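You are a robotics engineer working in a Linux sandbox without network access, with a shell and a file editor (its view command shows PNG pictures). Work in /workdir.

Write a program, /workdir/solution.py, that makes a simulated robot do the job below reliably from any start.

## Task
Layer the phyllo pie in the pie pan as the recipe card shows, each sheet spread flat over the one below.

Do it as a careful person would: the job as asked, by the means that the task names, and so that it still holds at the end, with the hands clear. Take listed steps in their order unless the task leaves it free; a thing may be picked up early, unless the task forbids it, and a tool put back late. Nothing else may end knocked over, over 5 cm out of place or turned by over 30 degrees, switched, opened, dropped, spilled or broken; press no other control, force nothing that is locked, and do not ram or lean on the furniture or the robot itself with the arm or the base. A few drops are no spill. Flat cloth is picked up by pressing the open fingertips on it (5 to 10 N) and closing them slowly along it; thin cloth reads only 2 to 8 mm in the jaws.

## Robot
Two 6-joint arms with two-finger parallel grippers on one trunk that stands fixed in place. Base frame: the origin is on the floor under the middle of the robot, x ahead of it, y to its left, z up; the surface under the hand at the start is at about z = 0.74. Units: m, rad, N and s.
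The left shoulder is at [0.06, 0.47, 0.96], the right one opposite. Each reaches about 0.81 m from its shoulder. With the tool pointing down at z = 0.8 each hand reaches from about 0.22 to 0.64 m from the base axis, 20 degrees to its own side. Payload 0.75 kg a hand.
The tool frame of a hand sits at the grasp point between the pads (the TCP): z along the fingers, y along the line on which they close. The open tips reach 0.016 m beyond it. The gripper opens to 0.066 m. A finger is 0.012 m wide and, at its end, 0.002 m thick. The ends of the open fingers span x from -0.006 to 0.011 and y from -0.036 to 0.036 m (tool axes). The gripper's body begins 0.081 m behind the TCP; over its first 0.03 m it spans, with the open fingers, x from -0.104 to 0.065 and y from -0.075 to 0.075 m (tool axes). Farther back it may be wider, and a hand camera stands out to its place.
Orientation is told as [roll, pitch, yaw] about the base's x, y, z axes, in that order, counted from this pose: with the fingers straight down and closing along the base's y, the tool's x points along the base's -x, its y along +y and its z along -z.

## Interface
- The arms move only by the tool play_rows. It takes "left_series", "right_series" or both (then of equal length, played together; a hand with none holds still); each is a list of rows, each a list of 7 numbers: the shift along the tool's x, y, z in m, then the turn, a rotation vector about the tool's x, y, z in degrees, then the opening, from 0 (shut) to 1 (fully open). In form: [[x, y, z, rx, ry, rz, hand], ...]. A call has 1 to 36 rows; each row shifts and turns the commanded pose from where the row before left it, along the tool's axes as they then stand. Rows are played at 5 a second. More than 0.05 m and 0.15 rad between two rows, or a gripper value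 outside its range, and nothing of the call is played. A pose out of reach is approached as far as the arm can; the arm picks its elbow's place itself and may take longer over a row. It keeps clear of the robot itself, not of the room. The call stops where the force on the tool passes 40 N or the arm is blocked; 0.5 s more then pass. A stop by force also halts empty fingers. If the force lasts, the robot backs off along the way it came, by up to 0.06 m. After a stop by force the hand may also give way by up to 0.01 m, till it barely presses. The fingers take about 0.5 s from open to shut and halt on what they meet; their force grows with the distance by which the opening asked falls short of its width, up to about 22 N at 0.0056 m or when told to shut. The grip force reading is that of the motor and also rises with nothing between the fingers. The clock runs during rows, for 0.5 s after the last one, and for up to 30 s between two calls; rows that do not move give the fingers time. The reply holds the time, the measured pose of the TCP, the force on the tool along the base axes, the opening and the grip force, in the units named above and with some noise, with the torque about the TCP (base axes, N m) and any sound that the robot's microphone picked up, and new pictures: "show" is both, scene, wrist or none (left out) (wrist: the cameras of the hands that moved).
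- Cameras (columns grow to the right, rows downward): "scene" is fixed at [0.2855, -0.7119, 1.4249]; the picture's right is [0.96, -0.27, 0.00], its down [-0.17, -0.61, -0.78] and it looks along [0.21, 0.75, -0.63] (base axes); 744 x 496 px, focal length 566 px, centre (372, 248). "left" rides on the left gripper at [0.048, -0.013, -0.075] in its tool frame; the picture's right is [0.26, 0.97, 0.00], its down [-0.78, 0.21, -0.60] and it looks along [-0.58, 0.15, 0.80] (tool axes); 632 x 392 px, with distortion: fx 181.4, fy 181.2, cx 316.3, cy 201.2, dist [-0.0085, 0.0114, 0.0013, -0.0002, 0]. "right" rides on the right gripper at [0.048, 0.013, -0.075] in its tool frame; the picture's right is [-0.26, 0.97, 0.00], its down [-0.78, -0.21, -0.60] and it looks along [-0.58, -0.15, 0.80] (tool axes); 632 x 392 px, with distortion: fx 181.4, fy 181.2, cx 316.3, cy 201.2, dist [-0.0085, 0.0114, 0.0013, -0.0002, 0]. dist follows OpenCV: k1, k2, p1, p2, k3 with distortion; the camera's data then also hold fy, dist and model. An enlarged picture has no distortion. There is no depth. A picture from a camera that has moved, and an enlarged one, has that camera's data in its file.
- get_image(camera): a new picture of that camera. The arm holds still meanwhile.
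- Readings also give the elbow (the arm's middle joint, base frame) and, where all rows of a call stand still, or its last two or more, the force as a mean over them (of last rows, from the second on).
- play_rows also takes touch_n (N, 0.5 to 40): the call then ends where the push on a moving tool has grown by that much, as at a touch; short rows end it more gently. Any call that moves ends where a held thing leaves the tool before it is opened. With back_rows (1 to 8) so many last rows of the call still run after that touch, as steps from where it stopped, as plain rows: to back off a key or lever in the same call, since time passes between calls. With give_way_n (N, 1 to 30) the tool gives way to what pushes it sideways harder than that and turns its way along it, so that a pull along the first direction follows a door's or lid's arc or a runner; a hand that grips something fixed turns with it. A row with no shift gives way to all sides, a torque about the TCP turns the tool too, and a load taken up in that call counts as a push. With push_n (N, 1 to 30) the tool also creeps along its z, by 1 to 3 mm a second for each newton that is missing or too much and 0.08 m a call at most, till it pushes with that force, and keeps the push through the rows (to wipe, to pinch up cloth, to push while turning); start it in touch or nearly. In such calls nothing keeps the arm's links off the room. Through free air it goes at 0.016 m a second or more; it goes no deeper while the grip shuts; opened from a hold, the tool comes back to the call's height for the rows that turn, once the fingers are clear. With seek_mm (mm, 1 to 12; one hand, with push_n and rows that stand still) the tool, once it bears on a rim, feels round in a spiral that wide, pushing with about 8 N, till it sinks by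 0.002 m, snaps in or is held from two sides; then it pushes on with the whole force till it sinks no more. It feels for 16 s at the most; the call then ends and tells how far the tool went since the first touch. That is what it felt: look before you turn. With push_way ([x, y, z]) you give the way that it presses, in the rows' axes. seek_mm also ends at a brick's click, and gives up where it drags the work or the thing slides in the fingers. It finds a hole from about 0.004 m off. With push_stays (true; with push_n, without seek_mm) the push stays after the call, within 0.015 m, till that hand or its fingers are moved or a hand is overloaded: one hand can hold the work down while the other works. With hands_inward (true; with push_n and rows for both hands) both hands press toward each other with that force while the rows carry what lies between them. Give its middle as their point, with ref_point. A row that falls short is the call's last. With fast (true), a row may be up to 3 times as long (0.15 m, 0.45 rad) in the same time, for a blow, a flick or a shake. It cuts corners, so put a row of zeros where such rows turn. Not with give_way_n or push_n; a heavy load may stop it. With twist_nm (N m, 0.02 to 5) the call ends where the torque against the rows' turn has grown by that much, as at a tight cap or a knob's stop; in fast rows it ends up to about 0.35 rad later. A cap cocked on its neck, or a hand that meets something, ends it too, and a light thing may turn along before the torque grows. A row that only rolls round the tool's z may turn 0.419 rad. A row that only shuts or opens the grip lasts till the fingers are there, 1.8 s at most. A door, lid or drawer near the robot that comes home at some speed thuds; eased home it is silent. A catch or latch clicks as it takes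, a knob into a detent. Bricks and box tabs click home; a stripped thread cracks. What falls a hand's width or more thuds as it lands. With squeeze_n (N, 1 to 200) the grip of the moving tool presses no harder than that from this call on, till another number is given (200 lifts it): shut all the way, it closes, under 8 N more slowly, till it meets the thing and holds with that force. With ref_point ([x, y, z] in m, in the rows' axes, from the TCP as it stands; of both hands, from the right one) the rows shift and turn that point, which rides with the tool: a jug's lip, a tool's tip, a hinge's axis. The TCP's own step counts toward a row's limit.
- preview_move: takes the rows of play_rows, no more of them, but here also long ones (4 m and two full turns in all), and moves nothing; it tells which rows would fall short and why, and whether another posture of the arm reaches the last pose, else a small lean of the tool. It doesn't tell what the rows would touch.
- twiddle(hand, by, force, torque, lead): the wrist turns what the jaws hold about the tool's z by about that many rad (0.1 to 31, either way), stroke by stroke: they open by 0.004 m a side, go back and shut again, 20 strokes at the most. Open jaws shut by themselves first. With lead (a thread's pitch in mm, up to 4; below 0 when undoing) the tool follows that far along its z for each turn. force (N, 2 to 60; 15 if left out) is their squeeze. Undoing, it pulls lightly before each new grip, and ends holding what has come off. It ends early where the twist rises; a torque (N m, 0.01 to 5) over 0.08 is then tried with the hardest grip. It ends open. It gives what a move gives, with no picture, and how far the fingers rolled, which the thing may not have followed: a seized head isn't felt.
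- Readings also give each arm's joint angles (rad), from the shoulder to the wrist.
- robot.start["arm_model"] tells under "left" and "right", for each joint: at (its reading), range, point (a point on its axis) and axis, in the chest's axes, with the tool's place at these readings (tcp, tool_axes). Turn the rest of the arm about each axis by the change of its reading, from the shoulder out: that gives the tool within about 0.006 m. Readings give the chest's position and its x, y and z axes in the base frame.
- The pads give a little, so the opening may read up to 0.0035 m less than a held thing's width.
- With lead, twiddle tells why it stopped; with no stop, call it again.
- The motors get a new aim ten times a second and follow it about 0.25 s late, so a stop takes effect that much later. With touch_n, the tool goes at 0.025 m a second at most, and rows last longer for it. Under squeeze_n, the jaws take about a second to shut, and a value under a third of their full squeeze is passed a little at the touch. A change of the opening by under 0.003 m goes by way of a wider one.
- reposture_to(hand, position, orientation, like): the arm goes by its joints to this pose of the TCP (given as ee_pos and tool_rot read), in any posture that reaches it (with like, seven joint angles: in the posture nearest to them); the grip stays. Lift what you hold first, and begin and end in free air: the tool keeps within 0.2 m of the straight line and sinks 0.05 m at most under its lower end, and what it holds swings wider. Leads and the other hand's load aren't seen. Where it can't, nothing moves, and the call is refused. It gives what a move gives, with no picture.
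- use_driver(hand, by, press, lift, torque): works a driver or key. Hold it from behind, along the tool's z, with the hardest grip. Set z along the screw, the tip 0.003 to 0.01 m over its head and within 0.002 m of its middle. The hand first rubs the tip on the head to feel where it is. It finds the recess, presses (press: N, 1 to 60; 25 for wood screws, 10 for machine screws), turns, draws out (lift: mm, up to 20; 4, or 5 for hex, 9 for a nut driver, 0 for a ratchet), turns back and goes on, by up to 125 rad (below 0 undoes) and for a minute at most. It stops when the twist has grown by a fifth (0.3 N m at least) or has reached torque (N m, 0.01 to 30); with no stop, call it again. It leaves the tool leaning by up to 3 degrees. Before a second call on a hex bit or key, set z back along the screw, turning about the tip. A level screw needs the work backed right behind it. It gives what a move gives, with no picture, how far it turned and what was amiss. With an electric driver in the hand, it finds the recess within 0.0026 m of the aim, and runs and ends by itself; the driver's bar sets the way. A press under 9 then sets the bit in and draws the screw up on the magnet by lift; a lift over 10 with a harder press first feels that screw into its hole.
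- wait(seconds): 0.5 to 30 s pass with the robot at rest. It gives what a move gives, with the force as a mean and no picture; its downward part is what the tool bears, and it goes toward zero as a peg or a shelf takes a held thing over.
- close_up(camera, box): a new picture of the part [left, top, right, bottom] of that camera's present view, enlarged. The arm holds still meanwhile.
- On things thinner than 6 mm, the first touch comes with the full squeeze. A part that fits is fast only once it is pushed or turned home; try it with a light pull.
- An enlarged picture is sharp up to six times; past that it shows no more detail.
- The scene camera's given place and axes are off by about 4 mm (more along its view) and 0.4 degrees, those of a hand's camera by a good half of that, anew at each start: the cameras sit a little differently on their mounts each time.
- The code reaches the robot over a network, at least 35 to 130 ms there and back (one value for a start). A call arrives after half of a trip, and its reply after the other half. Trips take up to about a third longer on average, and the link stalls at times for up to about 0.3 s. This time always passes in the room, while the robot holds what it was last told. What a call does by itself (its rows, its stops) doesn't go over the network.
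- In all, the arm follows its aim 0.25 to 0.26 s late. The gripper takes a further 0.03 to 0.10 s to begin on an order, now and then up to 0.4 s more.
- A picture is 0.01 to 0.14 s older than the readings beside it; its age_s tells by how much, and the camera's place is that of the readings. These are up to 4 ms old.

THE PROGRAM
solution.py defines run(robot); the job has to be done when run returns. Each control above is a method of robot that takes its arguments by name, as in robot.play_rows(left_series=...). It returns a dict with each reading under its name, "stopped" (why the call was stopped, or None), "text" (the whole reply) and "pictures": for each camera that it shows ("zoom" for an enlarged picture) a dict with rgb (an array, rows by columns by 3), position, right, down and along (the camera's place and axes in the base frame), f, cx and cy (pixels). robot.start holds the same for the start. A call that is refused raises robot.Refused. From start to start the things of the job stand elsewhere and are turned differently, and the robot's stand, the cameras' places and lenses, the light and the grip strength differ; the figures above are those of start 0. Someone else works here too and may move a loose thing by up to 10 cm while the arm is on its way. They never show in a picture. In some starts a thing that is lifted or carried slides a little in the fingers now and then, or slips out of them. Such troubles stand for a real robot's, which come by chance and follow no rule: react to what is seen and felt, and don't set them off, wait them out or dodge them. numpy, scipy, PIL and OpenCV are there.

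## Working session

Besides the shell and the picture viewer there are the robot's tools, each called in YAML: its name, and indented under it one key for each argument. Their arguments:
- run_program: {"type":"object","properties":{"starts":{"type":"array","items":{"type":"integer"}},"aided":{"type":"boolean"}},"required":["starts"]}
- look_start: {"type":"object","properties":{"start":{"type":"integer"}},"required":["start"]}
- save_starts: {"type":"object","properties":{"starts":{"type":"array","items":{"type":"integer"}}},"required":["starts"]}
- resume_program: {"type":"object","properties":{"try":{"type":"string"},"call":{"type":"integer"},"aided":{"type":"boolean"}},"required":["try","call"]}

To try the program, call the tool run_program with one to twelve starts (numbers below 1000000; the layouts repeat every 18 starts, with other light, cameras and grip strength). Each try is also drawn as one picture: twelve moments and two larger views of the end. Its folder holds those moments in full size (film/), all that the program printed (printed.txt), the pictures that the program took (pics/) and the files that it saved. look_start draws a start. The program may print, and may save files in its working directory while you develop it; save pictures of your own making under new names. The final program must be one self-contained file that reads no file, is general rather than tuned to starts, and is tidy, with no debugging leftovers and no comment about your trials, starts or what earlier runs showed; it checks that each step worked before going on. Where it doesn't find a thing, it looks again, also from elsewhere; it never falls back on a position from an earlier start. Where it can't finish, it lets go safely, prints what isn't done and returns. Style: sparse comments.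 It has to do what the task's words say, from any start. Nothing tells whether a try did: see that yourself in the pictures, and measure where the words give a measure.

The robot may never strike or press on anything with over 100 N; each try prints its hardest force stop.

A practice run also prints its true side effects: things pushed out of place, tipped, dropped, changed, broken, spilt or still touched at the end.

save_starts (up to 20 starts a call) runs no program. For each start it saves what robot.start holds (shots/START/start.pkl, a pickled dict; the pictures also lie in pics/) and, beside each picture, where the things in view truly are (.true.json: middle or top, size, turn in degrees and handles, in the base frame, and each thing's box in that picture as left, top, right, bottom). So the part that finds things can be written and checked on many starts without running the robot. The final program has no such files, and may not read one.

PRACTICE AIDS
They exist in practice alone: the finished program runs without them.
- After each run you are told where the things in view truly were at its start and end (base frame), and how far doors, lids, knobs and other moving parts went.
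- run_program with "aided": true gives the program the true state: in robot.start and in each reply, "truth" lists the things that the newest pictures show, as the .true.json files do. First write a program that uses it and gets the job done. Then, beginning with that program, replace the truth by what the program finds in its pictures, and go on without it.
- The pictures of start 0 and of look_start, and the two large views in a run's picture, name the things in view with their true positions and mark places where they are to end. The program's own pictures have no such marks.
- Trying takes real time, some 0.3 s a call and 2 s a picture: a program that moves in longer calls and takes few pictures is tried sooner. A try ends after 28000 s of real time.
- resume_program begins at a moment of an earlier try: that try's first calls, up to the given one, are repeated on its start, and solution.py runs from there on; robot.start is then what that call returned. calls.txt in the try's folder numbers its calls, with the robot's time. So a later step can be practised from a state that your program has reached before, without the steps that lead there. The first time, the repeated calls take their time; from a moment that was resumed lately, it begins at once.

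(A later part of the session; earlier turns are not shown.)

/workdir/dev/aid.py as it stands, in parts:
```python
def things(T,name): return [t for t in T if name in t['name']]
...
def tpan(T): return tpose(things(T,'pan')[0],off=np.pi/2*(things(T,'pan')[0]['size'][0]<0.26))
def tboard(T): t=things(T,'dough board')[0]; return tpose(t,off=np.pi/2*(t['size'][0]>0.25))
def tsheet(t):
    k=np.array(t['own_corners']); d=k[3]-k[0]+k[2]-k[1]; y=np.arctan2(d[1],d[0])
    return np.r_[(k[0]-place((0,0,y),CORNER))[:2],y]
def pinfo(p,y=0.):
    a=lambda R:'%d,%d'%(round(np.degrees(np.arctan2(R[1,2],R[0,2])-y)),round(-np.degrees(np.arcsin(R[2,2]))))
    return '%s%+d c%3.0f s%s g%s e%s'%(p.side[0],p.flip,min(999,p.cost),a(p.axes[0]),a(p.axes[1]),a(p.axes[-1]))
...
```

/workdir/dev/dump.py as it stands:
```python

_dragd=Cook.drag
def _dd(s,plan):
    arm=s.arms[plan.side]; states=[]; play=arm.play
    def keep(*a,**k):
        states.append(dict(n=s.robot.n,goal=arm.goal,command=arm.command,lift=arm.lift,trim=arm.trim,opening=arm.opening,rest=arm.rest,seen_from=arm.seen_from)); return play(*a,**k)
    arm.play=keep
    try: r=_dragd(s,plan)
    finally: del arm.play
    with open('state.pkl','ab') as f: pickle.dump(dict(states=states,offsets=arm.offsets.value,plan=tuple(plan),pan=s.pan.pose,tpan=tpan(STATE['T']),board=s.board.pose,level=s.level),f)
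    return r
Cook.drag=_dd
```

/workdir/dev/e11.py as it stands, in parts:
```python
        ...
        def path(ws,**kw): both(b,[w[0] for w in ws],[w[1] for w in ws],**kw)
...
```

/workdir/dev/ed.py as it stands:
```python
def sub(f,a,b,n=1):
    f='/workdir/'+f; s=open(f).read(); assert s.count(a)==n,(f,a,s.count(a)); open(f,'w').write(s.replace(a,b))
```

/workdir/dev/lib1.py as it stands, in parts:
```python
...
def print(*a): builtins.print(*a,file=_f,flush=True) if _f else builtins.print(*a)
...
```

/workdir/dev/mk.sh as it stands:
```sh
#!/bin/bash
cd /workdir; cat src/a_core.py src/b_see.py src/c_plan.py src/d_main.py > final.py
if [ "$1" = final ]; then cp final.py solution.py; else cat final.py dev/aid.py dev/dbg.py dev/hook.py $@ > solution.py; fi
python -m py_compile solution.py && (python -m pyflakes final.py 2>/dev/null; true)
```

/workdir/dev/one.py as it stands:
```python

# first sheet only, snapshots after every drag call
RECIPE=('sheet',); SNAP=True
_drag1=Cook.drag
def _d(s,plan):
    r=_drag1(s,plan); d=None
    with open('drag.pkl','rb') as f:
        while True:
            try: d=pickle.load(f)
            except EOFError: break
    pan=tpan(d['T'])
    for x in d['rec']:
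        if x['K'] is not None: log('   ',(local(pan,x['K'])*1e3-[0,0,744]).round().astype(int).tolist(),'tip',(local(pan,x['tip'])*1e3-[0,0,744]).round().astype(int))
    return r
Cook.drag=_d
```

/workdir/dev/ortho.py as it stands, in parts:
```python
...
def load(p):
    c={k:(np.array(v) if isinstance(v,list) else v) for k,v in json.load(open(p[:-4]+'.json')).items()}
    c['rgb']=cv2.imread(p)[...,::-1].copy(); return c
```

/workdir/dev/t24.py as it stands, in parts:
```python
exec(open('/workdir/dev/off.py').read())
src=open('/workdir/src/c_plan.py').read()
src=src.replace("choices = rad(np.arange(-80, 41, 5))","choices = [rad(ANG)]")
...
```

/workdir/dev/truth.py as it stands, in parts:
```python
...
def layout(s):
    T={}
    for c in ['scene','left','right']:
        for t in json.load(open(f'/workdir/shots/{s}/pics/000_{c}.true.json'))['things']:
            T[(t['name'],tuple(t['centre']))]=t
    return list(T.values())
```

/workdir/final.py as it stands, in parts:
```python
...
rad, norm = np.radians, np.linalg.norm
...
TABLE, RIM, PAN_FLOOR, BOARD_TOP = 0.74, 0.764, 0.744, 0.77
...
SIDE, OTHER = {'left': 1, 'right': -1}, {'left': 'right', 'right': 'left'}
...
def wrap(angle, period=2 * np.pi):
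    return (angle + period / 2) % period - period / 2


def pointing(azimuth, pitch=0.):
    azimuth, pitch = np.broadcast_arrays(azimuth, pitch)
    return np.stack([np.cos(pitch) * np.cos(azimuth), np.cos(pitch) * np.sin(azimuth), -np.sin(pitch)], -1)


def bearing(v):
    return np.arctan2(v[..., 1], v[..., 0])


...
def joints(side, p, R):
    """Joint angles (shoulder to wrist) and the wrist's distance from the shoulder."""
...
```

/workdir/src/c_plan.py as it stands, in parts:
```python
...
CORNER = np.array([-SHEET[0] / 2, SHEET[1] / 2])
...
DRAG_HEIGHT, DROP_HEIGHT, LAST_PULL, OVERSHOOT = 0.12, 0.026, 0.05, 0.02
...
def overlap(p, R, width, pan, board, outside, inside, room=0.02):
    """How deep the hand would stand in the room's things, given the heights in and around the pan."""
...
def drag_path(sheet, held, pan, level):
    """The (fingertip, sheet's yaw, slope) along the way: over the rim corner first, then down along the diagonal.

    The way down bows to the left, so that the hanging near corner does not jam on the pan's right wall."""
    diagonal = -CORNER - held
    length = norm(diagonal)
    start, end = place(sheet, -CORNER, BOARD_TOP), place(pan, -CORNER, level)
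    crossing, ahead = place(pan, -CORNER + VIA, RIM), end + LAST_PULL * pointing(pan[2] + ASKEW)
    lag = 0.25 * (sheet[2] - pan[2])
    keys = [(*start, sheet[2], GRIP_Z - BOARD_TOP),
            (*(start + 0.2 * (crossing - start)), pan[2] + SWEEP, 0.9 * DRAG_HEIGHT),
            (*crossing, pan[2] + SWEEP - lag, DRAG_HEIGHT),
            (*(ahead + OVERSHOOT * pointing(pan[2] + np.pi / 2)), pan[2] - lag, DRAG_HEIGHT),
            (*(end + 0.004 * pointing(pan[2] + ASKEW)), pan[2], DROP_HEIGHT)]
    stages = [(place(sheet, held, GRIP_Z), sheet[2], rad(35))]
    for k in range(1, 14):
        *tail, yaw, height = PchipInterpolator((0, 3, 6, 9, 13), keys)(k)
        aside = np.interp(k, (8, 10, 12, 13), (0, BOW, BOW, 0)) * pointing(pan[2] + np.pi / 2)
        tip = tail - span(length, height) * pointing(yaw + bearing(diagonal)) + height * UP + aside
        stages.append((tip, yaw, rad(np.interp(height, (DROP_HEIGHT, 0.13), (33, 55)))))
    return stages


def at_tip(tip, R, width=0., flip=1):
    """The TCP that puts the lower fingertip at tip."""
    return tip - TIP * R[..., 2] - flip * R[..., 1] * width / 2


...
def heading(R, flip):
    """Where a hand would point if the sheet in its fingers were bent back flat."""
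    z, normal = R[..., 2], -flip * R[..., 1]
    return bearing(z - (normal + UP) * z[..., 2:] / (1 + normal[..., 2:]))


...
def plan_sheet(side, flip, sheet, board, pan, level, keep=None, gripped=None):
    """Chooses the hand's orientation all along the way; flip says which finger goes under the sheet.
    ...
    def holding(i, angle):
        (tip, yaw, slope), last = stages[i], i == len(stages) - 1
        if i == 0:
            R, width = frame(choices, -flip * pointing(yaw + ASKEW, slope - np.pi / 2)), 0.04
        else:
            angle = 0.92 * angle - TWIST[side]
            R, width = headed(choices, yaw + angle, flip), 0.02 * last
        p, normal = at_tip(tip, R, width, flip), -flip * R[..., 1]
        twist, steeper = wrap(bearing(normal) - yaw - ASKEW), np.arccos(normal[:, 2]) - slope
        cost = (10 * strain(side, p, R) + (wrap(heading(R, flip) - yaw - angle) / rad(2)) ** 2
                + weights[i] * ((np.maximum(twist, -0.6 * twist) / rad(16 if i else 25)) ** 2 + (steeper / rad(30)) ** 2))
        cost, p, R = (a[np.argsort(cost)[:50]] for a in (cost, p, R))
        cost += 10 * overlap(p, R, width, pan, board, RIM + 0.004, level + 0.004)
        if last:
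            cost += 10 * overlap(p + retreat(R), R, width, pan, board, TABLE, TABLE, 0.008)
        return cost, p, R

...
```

```bash
cd /workdir && cat dev/h2.py; cat dev/off.py; cat dev/ed.py; grep -n "def pinfo" -A6 dev/*.py | head -12
```

```text
# exposure test: python dev/h2.py RUN leftG rightG
exec(open('/workdir/dev/off.py').read()); exec(open('/workdir/src/d_main.py').read())
import pickle,collections
r=sys.argv[1]; G=[float(x) for x in sys.argv[2:4]]; C=pickle.load(open('/tmp/sv_%s.pkl'%r,'rb')); rng=np.random.default_rng(0); cnt=collections.Counter(); seen=set()
def gain(im,g): 
    x=cv2.imdecode(im,1).astype(np.float32)
    if g<1: x=x+rng.normal(0,2.5*np.sqrt(1/g**2-1),x.shape)
    return np.uint8((x*g).clip(0,255))
for c in C:
    V=[]; arms={}
    for d,(val,off,white),g in zip(c['D'],c['cal'],G):
        k=g/white[1] if g else 1; d['pic']['rgb']=gain(d['pic']['rgb'],k); a=FakeArm(d['cam'],d['read']); a.white=white*k; a.offsets.value=a.offsets.guess=off; v=View(d['pic'],a); v.value=v.guess=val; V.append(v)
    cook=Cook.__new__(Cook); cook.views=V; cook.belief=Belief(); cook.level=PAN_FLOOR+0.003
    cook.room=cook.board,cook.mat,cook.pan=[Shape(k,p) for k,p in zip(('board','mat','pan'),c['room'])]
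    msg=[]; T=c['D'][0]['truth']+c['D'][1]['truth']
    if c['run'] not in seen:
        seen.add(c['run']); W=[View(d['pic'],FakeArm(d['cam'],d['read'])) for d in c['D']]; room=find_room(Belief(),W); cnt['room']+=1
        if not room or norm(room[2].pose[:2]-c['tp'][:2])>0.02: msg.append('NO ROOM')
    sup=cook.belief.fit(V,cook.room,(10,5,3)); cook.belief.settle(True)
    if not well_supported(sup,cook.pan): msg.append('unsupported %s'%sup.round(2).tolist())
    if c['sheets']<3:
        s=cook.top_sheet(); S=[tsheet(t) for t in T if 'sheet' in t['name'] and 'own_corners' in t and not within(c['tp'],PAN,np.array(t['centre']))]
        t=max(S,key=lambda p:p[1]); cnt['sheet']+=1
        if not s or norm(s.pose[:2]-t[:2])>0.016: msg.append('SHEET %s'%(perr(s.pose,t) if s else None))
    for kind in('butter','feta'):
        n=len({tuple(t['centre']) for t in things(T,kind) if 'centre' in t and not within(c['tp'],PAN,np.array(t['centre']),0.02)}); m=len(cook.loose_fillings(kind)); cnt['loose']+=1
        if n!=m: msg.append('loose %s %d of %d'%(kind,m,n))
    for kind in [['butter'],['butter','feta'],['feta']][min(c['sheets'],3)-1]:
        n=len([t for t in c['F'] if kind in t['name']])*(c['sheets']<=(1 if kind=='butter' else 2)); m=len(fillings_at_pan(V,kind,cook.pan)); cnt['pan']+=1
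        if n!=m: msg.append('pan %s %d of %d'%(kind,m,n))
    f=filled(V,cook.pan,cook.level)
    if f<0.95 and not [t for t in c['F'] if ('butter' if c['sheets']==1 else 'feta') in t['name'] and c['sheets']<3]: msg.append('filled %.2f'%f)
    if msg: print(c['run'][9:],c['tag'][:2],c['sheets'],'; '.join(msg))
print(cnt)
import sys,time,re
sys.path.insert(0,'/workdir/dev')
for _f in('src/a_core.py','src/b_see.py','src/c_plan.py','dev/aid.py'): exec(open('/workdir/'+_f).read())
from ds import data,sheet as mont,lab
from truth import layout
np.set_printoptions(precision=1,suppress=True,linewidth=200)
import types
def FakeArm(side,read): return Arm(types.SimpleNamespace(start=read),side)
def view(d,arms): a=arms.get(d['cam']) or arms.setdefault(d['cam'],FakeArm(d['cam'],d['read'])); a.reply=d['read']; return View(d['pic'],a)
def overlay(v,shapes,k=1):
    im=cv2.resize(np.uint8(v.rgb),None,fx=k,fy=k,interpolation=cv2.INTER_CUBIC)
    for s in shapes:
        uv=v.project(place(s.pose,s.rim(v.eye()[0])[0]))
        for x in uv[(abs(uv)<2000).all(1)]: cv2.circle(im,tuple(np.int32((x*k-.5)*8)),5,{'sheet':(255,0,255),'board':(0,255,255),'pan':(255,0,0)}.get(s.kind,(0,255,0)),-1,cv2.LINE_AA,3)
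    return im
def world(D,i,n):
    T={}
    for j,d in sorted(enumerate(D),key=lambda x:-abs(x[0]-i)):
        for name in {t['name'] for t in d['truth']}:
            new=[t for t in d['truth'] if t['name']==name]
            if len(new)>=len(T.get(name,[])): T[name]=new
    for t in layout(n%18):
        if t['name'] not in T: T[t['name']]=[t]
    return sum(T.values(),[])
def perr(a,b,per=np.pi): return '%d,%d,%.1f'%(round((a[0]-b[0])*1e3),round((a[1]-b[1])*1e3),np.degrees(wrap(a[2]-b[2],per)))
def tshapes(T):
    T=[t for t in T if 'centre' in t]
    board=Shape('board',tboard(T)); mat=Shape('mat',tpose(things(T,'filling board')[0])); pan=Shape('pan',tpan(T))
    F=[Shape(k,tpose(t,off=np.pi/2),mat) for k in('butter','feta') for t in things(T,k) if not within(pan.pose,PAN,np.array(t['centre']))]
    return [board,mat,pan]+F
def truefix(v,S,reaches=(12,6,3,3)):
    for s in S: s.doubt=s.doubt*1e-4
    v.doubt=v.doubt*np.repeat([1,2],3); v.supports=None; fit([v],S,reaches)
def sub(f,a,b,n=1):
    f='/workdir/'+f; s=open(f).read(); assert s.count(a)==n,(f,a,s.count(a)); open(f,'w').write(s.replace(a,b))
dev/aid.py:8:def pinfo(p,y=0.):
dev/aid.py-9-    a=lambda R:'%d,%d'%(round(np.degrees(np.arctan2(R[1,2],R[0,2])-y)),round(-np.degrees(np.arcsin(R[2,2]))))
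dev/aid.py-10-    return '%s%+d c%3.0f s%s g%s e%s'%(p.side[0],p.flip,min(999,p.cost),a(p.axes[0]),a(p.axes[1]),a(p.axes[-1]))
dev/aid.py-11-def angles(P,stages):
dev/aid.py-12-    out=[]; held=None
dev/aid.py-13-    for R,(tip,e,slope) in zip(P.axes[1:],stages):
dev/aid.py-14-        n=-P.flip*R[:,1]; l=np.cross(UP,e); d=unit(np.cross(l,n)); tw=np.degrees(np.arctan2(R[:,2]@np.cross(n,d),R[:,2]@d)); held=tw if held is None else held
```

```bash
cd /workdir && export OMP_NUM_THREADS=1; cat > dev/p20.py <<'E'
# plan table over the layouts: python dev/p20.py c_plan_file out.pkl
exec(open('/workdir/dev/off.py').read()); exec(open(sys.argv[1]).read()); import pickle
dg=np.degrees; out={}
for n in range(18):
    T=layout(n); pan,board=tpan(T),tboard(T); S=sorted([tsheet(t) for t in things(T,'sheet') if 'own_corners' in t],key=lambda p:-p[1])
    for k,s in enumerate(S):
        lev=PAN_FLOOR+0.005*k; P={(sd[0],fl):plan_sheet(sd,fl,s,board,pan,lev) for sd in SIDE for fl in(1,-1)}
        p=min(P.values(),key=lambda p:p.cost-3*p.flip); st=drag_path(s,CORNER+(0.018,-0.016),pan,lev)
        N=np.array([-p.flip*R[:,1] for R in p.axes[1:]]); yaw=np.array([x[1] for x in st]); ns=np.arccos(N[:,2]); nb=wrap(bearing(N)-yaw)
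        out[n,k]=dict(t='%s%+d'%(p.side[0],p.flip),c=p.cost,cs={a:b.cost for a,b in P.items()},L=dg(np.arcsin(np.sin(ns)*np.cos(nb))),N=dg(np.arcsin(-np.sin(ns)*np.sin(nb))),ns=dg(ns),nb=dg(nb),pitch=dg([np.arcsin(-R[2,2]) for R in p.axes]),
            strain=max(float(strain(p.side,at_tip(t,R),R)) for t,R in zip(p.tips,p.axes[1:])),info=pinfo(p,s[2]))
pickle.dump(out,open(sys.argv[2],'wb'))
E
cat > dev/p21.py <<'E'
import pickle,sys,numpy as np,collections
np.set_printoptions(linewidth=200)
for f in sys.argv[1:]:
    O=pickle.load(open(f,'rb')); V=list(O.values()); print(f,dict(collections.Counter(v['t'] for v in V)),'cost',np.percentile([v['c'] for v in V],(50,90,100)).round(),'strain',np.percentile([v['strain'] for v in V],(50,90,100)).round(1))
    for k in('L','N','nb'):
        M=np.array([v[k] for v in V]); print('  ',k.ljust(2),'med',np.median(M,0).round().astype(int),'max',M.max(0).round().astype(int))
    M=np.array([v['pitch'] for v in V]); print('   pitch med',np.median(M,0).round().astype(int))
    for key in sorted(O,key=lambda k:-O[k]['L'][9:13].mean())[:6]: print('    ',key,O[key]['info'],O[key]['L'][7:].round().astype(int),O[key]['N'][7:].round().astype(int))
E
cp src/c_plan.py /tmp/c1.py; python - <<'E'
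s=open('/tmp/c1.py').read()
a="""                + weights[i] * ((np.maximum(twist, -0.6 * twist) / rad(16 if i else 25)) ** 2 + (steeper / rad(30)) ** 2))
"""
assert a in s
s=s.replace(a,a+"""        if 7 < i < len(stages) - 1:
            cost += (np.maximum(np.arcsin(normal @ pointing(yaw)) - rad(30), 0) / rad(5)) ** 2
""")
open('/tmp/c1.py','w').write(s)
E
time (python dev/p20.py src/c_plan.py /tmp/p0.pkl & python dev/p20.py /tmp/c1.py /tmp/p1.pkl; wait); python dev/p21.py /tmp/p0.pkl /tmp/p1.pkl
```

```text
/tmp/p0.pkl {'r+1': 28, 'l+1': 25, 'l-1': 1} cost [10. 25. 53.] strain [0.  0.2 1.1]
   L  med [32 32 35 36 37 38 38 37 37 37 37 36 35 34] max [58 51 45 45 45 47 48 44 44 45 44 43 48 52]
   N  med [23 29 29 28 29 29 31 30 27 27 27 27 25 26] max [37 43 36 37 34 42 57 57 51 45 43 42 40 40]
   nb med [-36 -41 -40 -38 -38 -38 -41 -40 -37 -38 -38 -38 -37 -37] max [-19 -31 -28 -29 -30 -32 -32 -32 -29 -28 -31 -32 -33 -29]
   pitch med [42 40 40 40 45 45 45 45 45 45 45 45 42 40 40]
     (12, 0) l-1 c 28 s2,50 g-28,51 e-10,73 [41 44 44 44 43 48 52] [33 29 30 30 30 32 33]
     (15, 1) r+1 c 50 s-66,58 g20,51 e8,45 [43 42 42 42 42 47 47] [47 43 36 34 32 32 31]
     (6, 1) l+1 c  9 s-58,46 g-70,35 e-46,35 [36 43 42 41 40 36 30] [25 22 23 23 24 25 23]
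     (0, 1) r+1 c  5 s-18,38 g-10,35 e8,45 [39 41 41 41 40 37 35] [32 27 28 28 29 24 29]
     (15, 2) r+1 c 53 s-62,54 g14,51 e2,40 [43 38 38 38 38 43 38] [47 50 45 43 42 40 40]
     (12, 2) l+1 c  7 s-66,38 g-70,35 e-58,40 [34 42 40 40 39 37 33] [26 23 23 23 24 25 27]
/tmp/p1.pkl {'r+1': 28, 'l+1': 25, 'l-1': 1} cost [13. 27. 62.] strain [0.  0.1 1.1]
   L  med [32 33 35 35 36 35 34 34 30 30 30 30 31 33] max [58 51 44 45 45 47 48 43 33 33 33 35 42 56]
   N  med [23 28 29 28 27 30 30 30 30 28 27 25 24 25] max [37 43 36 37 36 42 57 57 57 54 51 49 48 40]
   nb med [-35 -41 -40 -39 -38 -41 -42 -43 -46 -44 -42 -40 -41 -38] max [-19 -28 -26 -31 -30 -32 -31 -31 -35 -34 -34 -34 -34 -29]
   pitch med [42 40 40 40 40 42 45 45 40 40 40 40 38 38 40]
     (12, 0) l-1 c 37 s6,46 g-22,45 e-4,73 [31 30 29 29 35 42 56] [33 36 37 37 36 35 29]
     (16, 2) l+1 c 11 s-62,42 g-70,45 e-64,40 [36 33 33 33 33 33 32] [28 30 25 25 25 25 26]
     (10, 2) l+1 c  8 s-54,38 g-52,35 e-40,35 [38 27 33 33 33 31 26] [24 33 22 22 23 24 22]
     (16, 0) l+1 c 12 s-58,50 g-64,51 e-58,40 [36 33 32 32 32 32 32] [22 24 24 24 24 24 25]
     (16, 1) l+1 c 11 s-58,46 g-64,51 e-58,40 [36 33 32 32 32 32 32] [22 24 24 24 24 24 25]
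     (10, 1) l+1 c  8 s-54,42 g-52,40 e-40,35 [38 26 33 33 32 31 26] [24 33 22 22 23 24 23]
real	2m44.385s
user	5m16.383s
sys	0m6.003s
```

```bash
cd /workdir && export OMP_NUM_THREADS=1; python - <<'E'
s0=open('/workdir/src/c_plan.py').read()
a="""                + weights[i] * ((np.maximum(twist, -0.6 * twist) / rad(16 if i else 25)) ** 2 + (steeper / rad(30)) ** 2))
"""
s=s0.replace(a,a+"""        if 6 < i < len(stages) - 1:
            droop = np.arcsin(normal @ pointing(yaw + rad([0, -90])).T)
            cost += ((np.maximum(droop - rad([30, 24]), 0) / rad([5, 8])) ** 2).sum(1)
""")
open('/tmp/c2.py','w').write(s)
s=s0.replace("rad(np.interp(height, (DROP_HEIGHT, 0.13), (33, 55)))))","rad(np.interp(k, (0, 3, 6, 8, 13), (35, 50, 48, 36, 30)))))")
s=s.replace("(steeper / rad(30)) ** 2))","(steeper / rad(14 if 7 < i < 13 else 30)) ** 2))")
assert s.count('14 if')==1 and s.count('(0, 3, 6, 8, 13)')==1
open('/tmp/c3.py','w').write(s)
E
python dev/p20.py /tmp/c2.py /tmp/p2.pkl & python dev/p20.py /tmp/c3.py /tmp/p3.pkl; wait; python dev/p21.py /tmp/p2.pkl /tmp/p3.pkl
```

```text
/tmp/p2.pkl {'r+1': 25, 'l+1': 27, 'r-1': 1, 'l-1': 1} cost [13. 39. 90.] strain [0.  0.1 1.1]
   L  med [32 33 33 34 35 35 33 32 31 30 31 31 31 32] max [83 73 74 67 59 53 50 44 35 35 35 36 39 56]
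   N  med [24 28 28 27 27 27 28 27 24 24 22 24 24 25] max [37 43 36 37 34 40 52 52 42 29 28 29 31 33]
   nb med [-37 -41 -39 -38 -38 -39 -41 -44 -39 -40 -37 -38 -38 -36] max [  0 -15 -15 -22 -25 -29 -31 -35 -28 -32 -25 -32 -34 -26]
   pitch med [42 40 40 40 40 40 40 40 40 35 35 35 35 35 40]
     (1, 0) l+1 c 19 s-34,58 g-64,51 e-52,40 [28 24 35 35 34 33 31] [27 30 22 23 23 23 25]
     (15, 2) r+1 c 90 s-58,58 g74,65 e14,35 [44 33 33 31 36 35 46] [36 22 20 14 29 26 23]
     (10, 2) l+1 c  9 s-54,38 g-52,35 e-40,35 [27 35 33 33 33 31 26] [27 21 22 22 23 24 22]
     (12, 0) l-1 c 39 s6,46 g-22,45 e-4,73 [31 35 29 29 34 39 56] [33 26 27 27 28 29 29]
     (16, 2) l+1 c 12 s-62,42 g-64,45 e-58,40 [25 33 33 32 32 32 32] [30 24 24 24 24 24 25]
     (16, 1) l+1 c 13 s-58,46 g-64,51 e-58,40 [25 33 32 32 32 32 32] [30 24 24 24 24 24 25]
/tmp/p3.pkl {'r+1': 27, 'l+1': 26, 'l-1': 1} cost [13. 37. 87.] strain [0.  0.3 1.1]
   L  med [32 32 34 34 35 34 32 31 30 28 27 26 27 32] max [79 70 70 69 61 55 51 51 38 35 37 36 35 56]
   N  med [23 28 27 27 26 27 28 26 22 21 21 20 20 25] max [37 43 36 37 36 38 53 61 42 29 28 29 31 30]
   nb med [-36 -41 -40 -39 -39 -39 -41 -39 -38 -38 -38 -38 -37 -35] max [ -5 -20 -19 -18 -24 -29 -31 -28 -26 -29 -29 -30 -28 -23]
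   pitch med [42 40 40 40 40 40 40 40 40 35 35 30 30 30 40]
     (15, 1) r+1 c 87 s-66,58 g62,65 e8,40 [51 38 30 37 36 35 46] [35 29 18 24 20 18 18]
     (15, 2) r+1 c 85 s-58,58 g62,65 e8,40 [51 38 30 37 36 35 46] [35 29 18 24 20 18 18]
     (12, 0) l-1 c 41 s6,46 g-76,30 e-64,40 [23 36 33 33 32 29 34] [23 18 19 19 19 20 28]
     (10, 2) l+1 c  8 s-54,38 g-52,35 e-40,35 [27 34 33 32 32 30 26] [27 16 17 17 18 19 22]
     (7, 0) r+1 c 35 s-58,46 g2,40 e-4,58 [41 38 35 30 30 31 51] [43 32 25 25 23 22 26]
     (4, 0) l+1 c 16 s-62,46 g-64,51 e-70,40 [32 28 28 30 32 33 34] [19 22 22 20 19 18 23]
```

```bash
cd /workdir && export OMP_NUM_THREADS=1; cat > dev/p22.py <<'E'
# replans after the grip, from the grips of the old planner: python dev/p22.py c_plan_file out.pkl
exec(open('/workdir/dev/off.py').read()); import pickle,os
dg=np.degrees; out={}; O=pickle.load(open('/tmp/p0.pkl','rb')); G=pickle.load(open('/tmp/grips.pkl','rb')) if os.path.exists('/tmp/grips.pkl') else {}
cases=[]
for n in range(18):
    T=layout(n); pan,board=tpan(T),tboard(T); S=sorted([tsheet(t) for t in things(T,'sheet') if 'own_corners' in t],key=lambda p:-p[1])
    for k,s in enumerate(S):
        lev=PAN_FLOOR+0.005*k; t=O[n,k]['t']; sd,fl={'l':'left','r':'right'}[t[0]],int(t[1:])
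        if (n,k) not in G: G[n,k]=plan_sheet(sd,fl,s,board,pan,lev).axes
        cases.append((n,k,sd,fl,s,board,pan,lev))
pickle.dump(G,open('/tmp/grips.pkl','wb'))
exec(open(sys.argv[1]).read())
for n,k,sd,fl,s,board,pan,lev in cases:
        p=plan_sheet(sd,fl,s,board,pan,lev,G[n,k][0][:,2],(G[n,k][1],s[2])); st=drag_path(s,CORNER+(0.018,-0.016),pan,lev)
        N=np.array([-p.flip*R[:,1] for R in p.axes[1:]]); yaw=np.array([x[1] for x in st]); ns=np.arccos(N[:,2]); nb=wrap(bearing(N)-yaw)
        out[n,k]=dict(t='%s%+d'%(p.side[0],p.flip),c=p.cost,L=dg(np.arcsin(np.sin(ns)*np.cos(nb))),N=dg(np.arcsin(-np.sin(ns)*np.sin(nb))),ns=dg(ns),nb=dg(nb),pitch=dg([np.arcsin(-R[2,2]) for R in p.axes]),
            strain=max(float(strain(p.side,at_tip(t,R),R)) for t,R in zip(p.tips,p.axes[1:])),info=pinfo(p,s[2]),H=dg(wrap(np.array([heading(R,fl) for R in p.axes[1:]])-yaw)),
            over=max(float(overlap(at_tip(t,R),R,0,pan,board,RIM+0.004,lev+0.004)) for t,R in zip(p.tips[1:],p.axes[2:])),q=dg([joints(sd,at_tip(t,R),R)[0] for t,R in zip(p.tips,p.axes[1:])]),plan=tuple(p))
pickle.dump(out,open(sys.argv[2],'wb'))
E
python dev/p22.py src/c_plan.py /tmp/r0.pkl; python dev/p22.py /tmp/c2.py /tmp/r2.pkl & python dev/p22.py /tmp/c3.py /tmp/r3.pkl; wait; python dev/p21.py /tmp/r0.pkl /tmp/r2.pkl /tmp/r3.pkl
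```

```text
/tmp/r0.pkl {'r+1': 28, 'l+1': 25, 'l-1': 1} cost [10. 24. 52.] strain [0.  0.4 2. ]
   L  med [32 33 34 36 37 38 36 36 37 38 37 36 35 34] max [58 50 45 43 43 45 44 45 44 43 43 43 47 52]
   N  med [23 30 30 29 30 30 31 31 27 28 28 28 25 25] max [37 43 40 36 40 46 58 60 53 50 52 51 50 43]
   nb med [-36 -42 -42 -39 -40 -40 -42 -42 -37 -37 -39 -39 -38 -39] max [-19 -30 -31 -28 -32 -29 -32 -31 -30 -30 -32 -32 -33 -29]
   pitch med [42 40 40 40 45 45 45 45 45 45 45 45 45 40 40]
     (12, 0) l-1 c 27 s2,50 g-28,51 e-10,73 [41 44 43 43 43 47 52] [34 30 30 31 31 32 33]
     (6, 2) l+1 c 10 s-54,38 g-64,35 e-46,45 [36 42 41 41 40 37 41] [28 24 25 25 26 28 25]
     (9, 1) l+1 c  7 s-66,38 g-76,35 e-64,40 [33 42 40 40 39 38 34] [28 25 25 25 26 26 28]
     (9, 2) l+1 c  8 s-70,38 g-70,35 e-58,40 [33 41 40 40 39 37 33] [26 23 23 23 23 24 26]
     (12, 2) l+1 c  8 s-66,38 g-70,35 e-58,40 [34 41 40 40 39 37 35] [31 27 28 28 28 29 25]
     (17, 2) r+1 c  8 s-38,46 g-22,40 e-28,51 [37 41 41 41 36 36 41] [30 24 25 25 23 23 25]
/tmp/r2.pkl {'r+1': 28, 'l+1': 25, 'l-1': 1} cost [ 14.  56. 122.] strain [0.  0.5 2. ]
   L  med [32 33 34 35 37 34 34 32 30 29 30 30 31 33] max [58 50 45 43 46 51 49 39 37 36 39 38 38 52]
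   N  med [23 30 30 28 27 30 28 30 25 24 23 24 24 25] max [37 43 40 36 36 43 53 50 53 49 49 51 50 43]
   nb med [-36 -42 -42 -39 -39 -40 -42 -44 -42 -40 -39 -39 -39 -38] max [-19 -30 -31 -29 -32 -29 -33 -33 -31 -28 -29 -31 -29 -29]
   pitch med [42 40 40 40 45 45 45 45 40 35 35 35 35 40 40]
     (15, 1) r+1 c104 s-66,58 g20,51 e2,45 [33 33 33 38 38 38 43] [38 44 47 44 43 42 35]
     (15, 2) r+1 c122 s-62,54 g14,51 e2,45 [35 35 35 39 34 34 39] [37 40 43 49 51 50 43]
     (12, 0) l-1 c 46 s2,50 g-28,51 e-10,73 [35 33 32 32 37 38 52] [34 36 29 29 30 37 33]
     (11, 1) r+1 c 53 s-6,34 g2,30 e-10,40 [36 32 33 34 34 34 34] [48 48 38 35 33 32 32]
     (14, 0) l+1 c 11 s-54,50 g-64,51 e-64,40 [24 33 33 33 33 34 34] [30 24 24 24 24 24 24]
     (11, 0) r+1 c 39 s-2,38 g8,40 e-10,40 [38 34 36 36 31 31 36] [50 42 31 29 31 30 25]
/tmp/r3.pkl {'r+1': 28, 'l+1': 25, 'l-1': 1} cost [ 13.  48. 150.] strain [0.  0.5 2. ]
   L  med [32 33 33 35 35 34 32 32 29 29 29 29 29 32] max [58 50 45 43 43 40 38 38 38 43 43 41 42 52]
   N  med [23 30 29 27 26 29 28 26 24 23 22 22 22 25] max [37 43 39 36 37 47 59 65 61 55 52 51 50 43]
   nb med [-36 -42 -42 -39 -39 -42 -43 -43 -41 -39 -38 -38 -37 -39] max [-19 -30 -31 -28 -32 -30 -30 -28 -26 -26 -26 -28 -29 -28]
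   pitch med [42 40 40 40 45 42 45 40 40 35 35 35 35 35 40]
     (6, 2) l+1 c 26 s-54,38 g-64,35 e-46,45 [37 33 43 43 41 38 41] [22 25 20 20 20 22 25]
     (15, 1) r+1 c115 s-66,58 g20,51 e2,45 [38 33 33 38 38 38 43] [52 54 47 44 43 42 35]
     (11, 1) r+1 c 44 s-6,34 g2,30 e-10,40 [35 32 33 34 34 34 34] [54 48 38 35 33 32 32]
     (14, 0) l+1 c 13 s-54,50 g-64,51 e-64,40 [36 33 33 33 34 34 34] [22 19 19 19 18 18 24]
     (11, 0) r+1 c 32 s-2,38 g8,40 e-10,40 [38 34 36 36 31 31 36] [50 42 31 29 31 30 25]
     (15, 2) r+1 c150 s-62,54 g14,51 e2,45 [34 29 29 34 34 34 39] [55 61 55 52 51 50 43]
```

```bash
cd /workdir && python - <<'E'
import sys; sys.path.insert(0,'dev')
from ed import sub
a="""                + weights[i] * ((np.maximum(twist, -0.6 * twist) / rad(16 if i else 25)) ** 2 + (steeper / rad(30)) ** 2))
"""
sub('src/c_plan.py',a,a+"""        if gripped and 6 < i and not last:
            # An edge that leaves the fingers steeply gets under the hand on the way down and folds over.
            droop = np.arcsin(normal @ pointing(yaw + rad([0, -90])).T)
            cost += ((np.maximum(droop - rad([30, 24]), 0) / rad([5, 8])) ** 2).sum(1)
""")
E
dev/mk.sh dev/one.py dev/dump.py
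```

```text
(no output)
```

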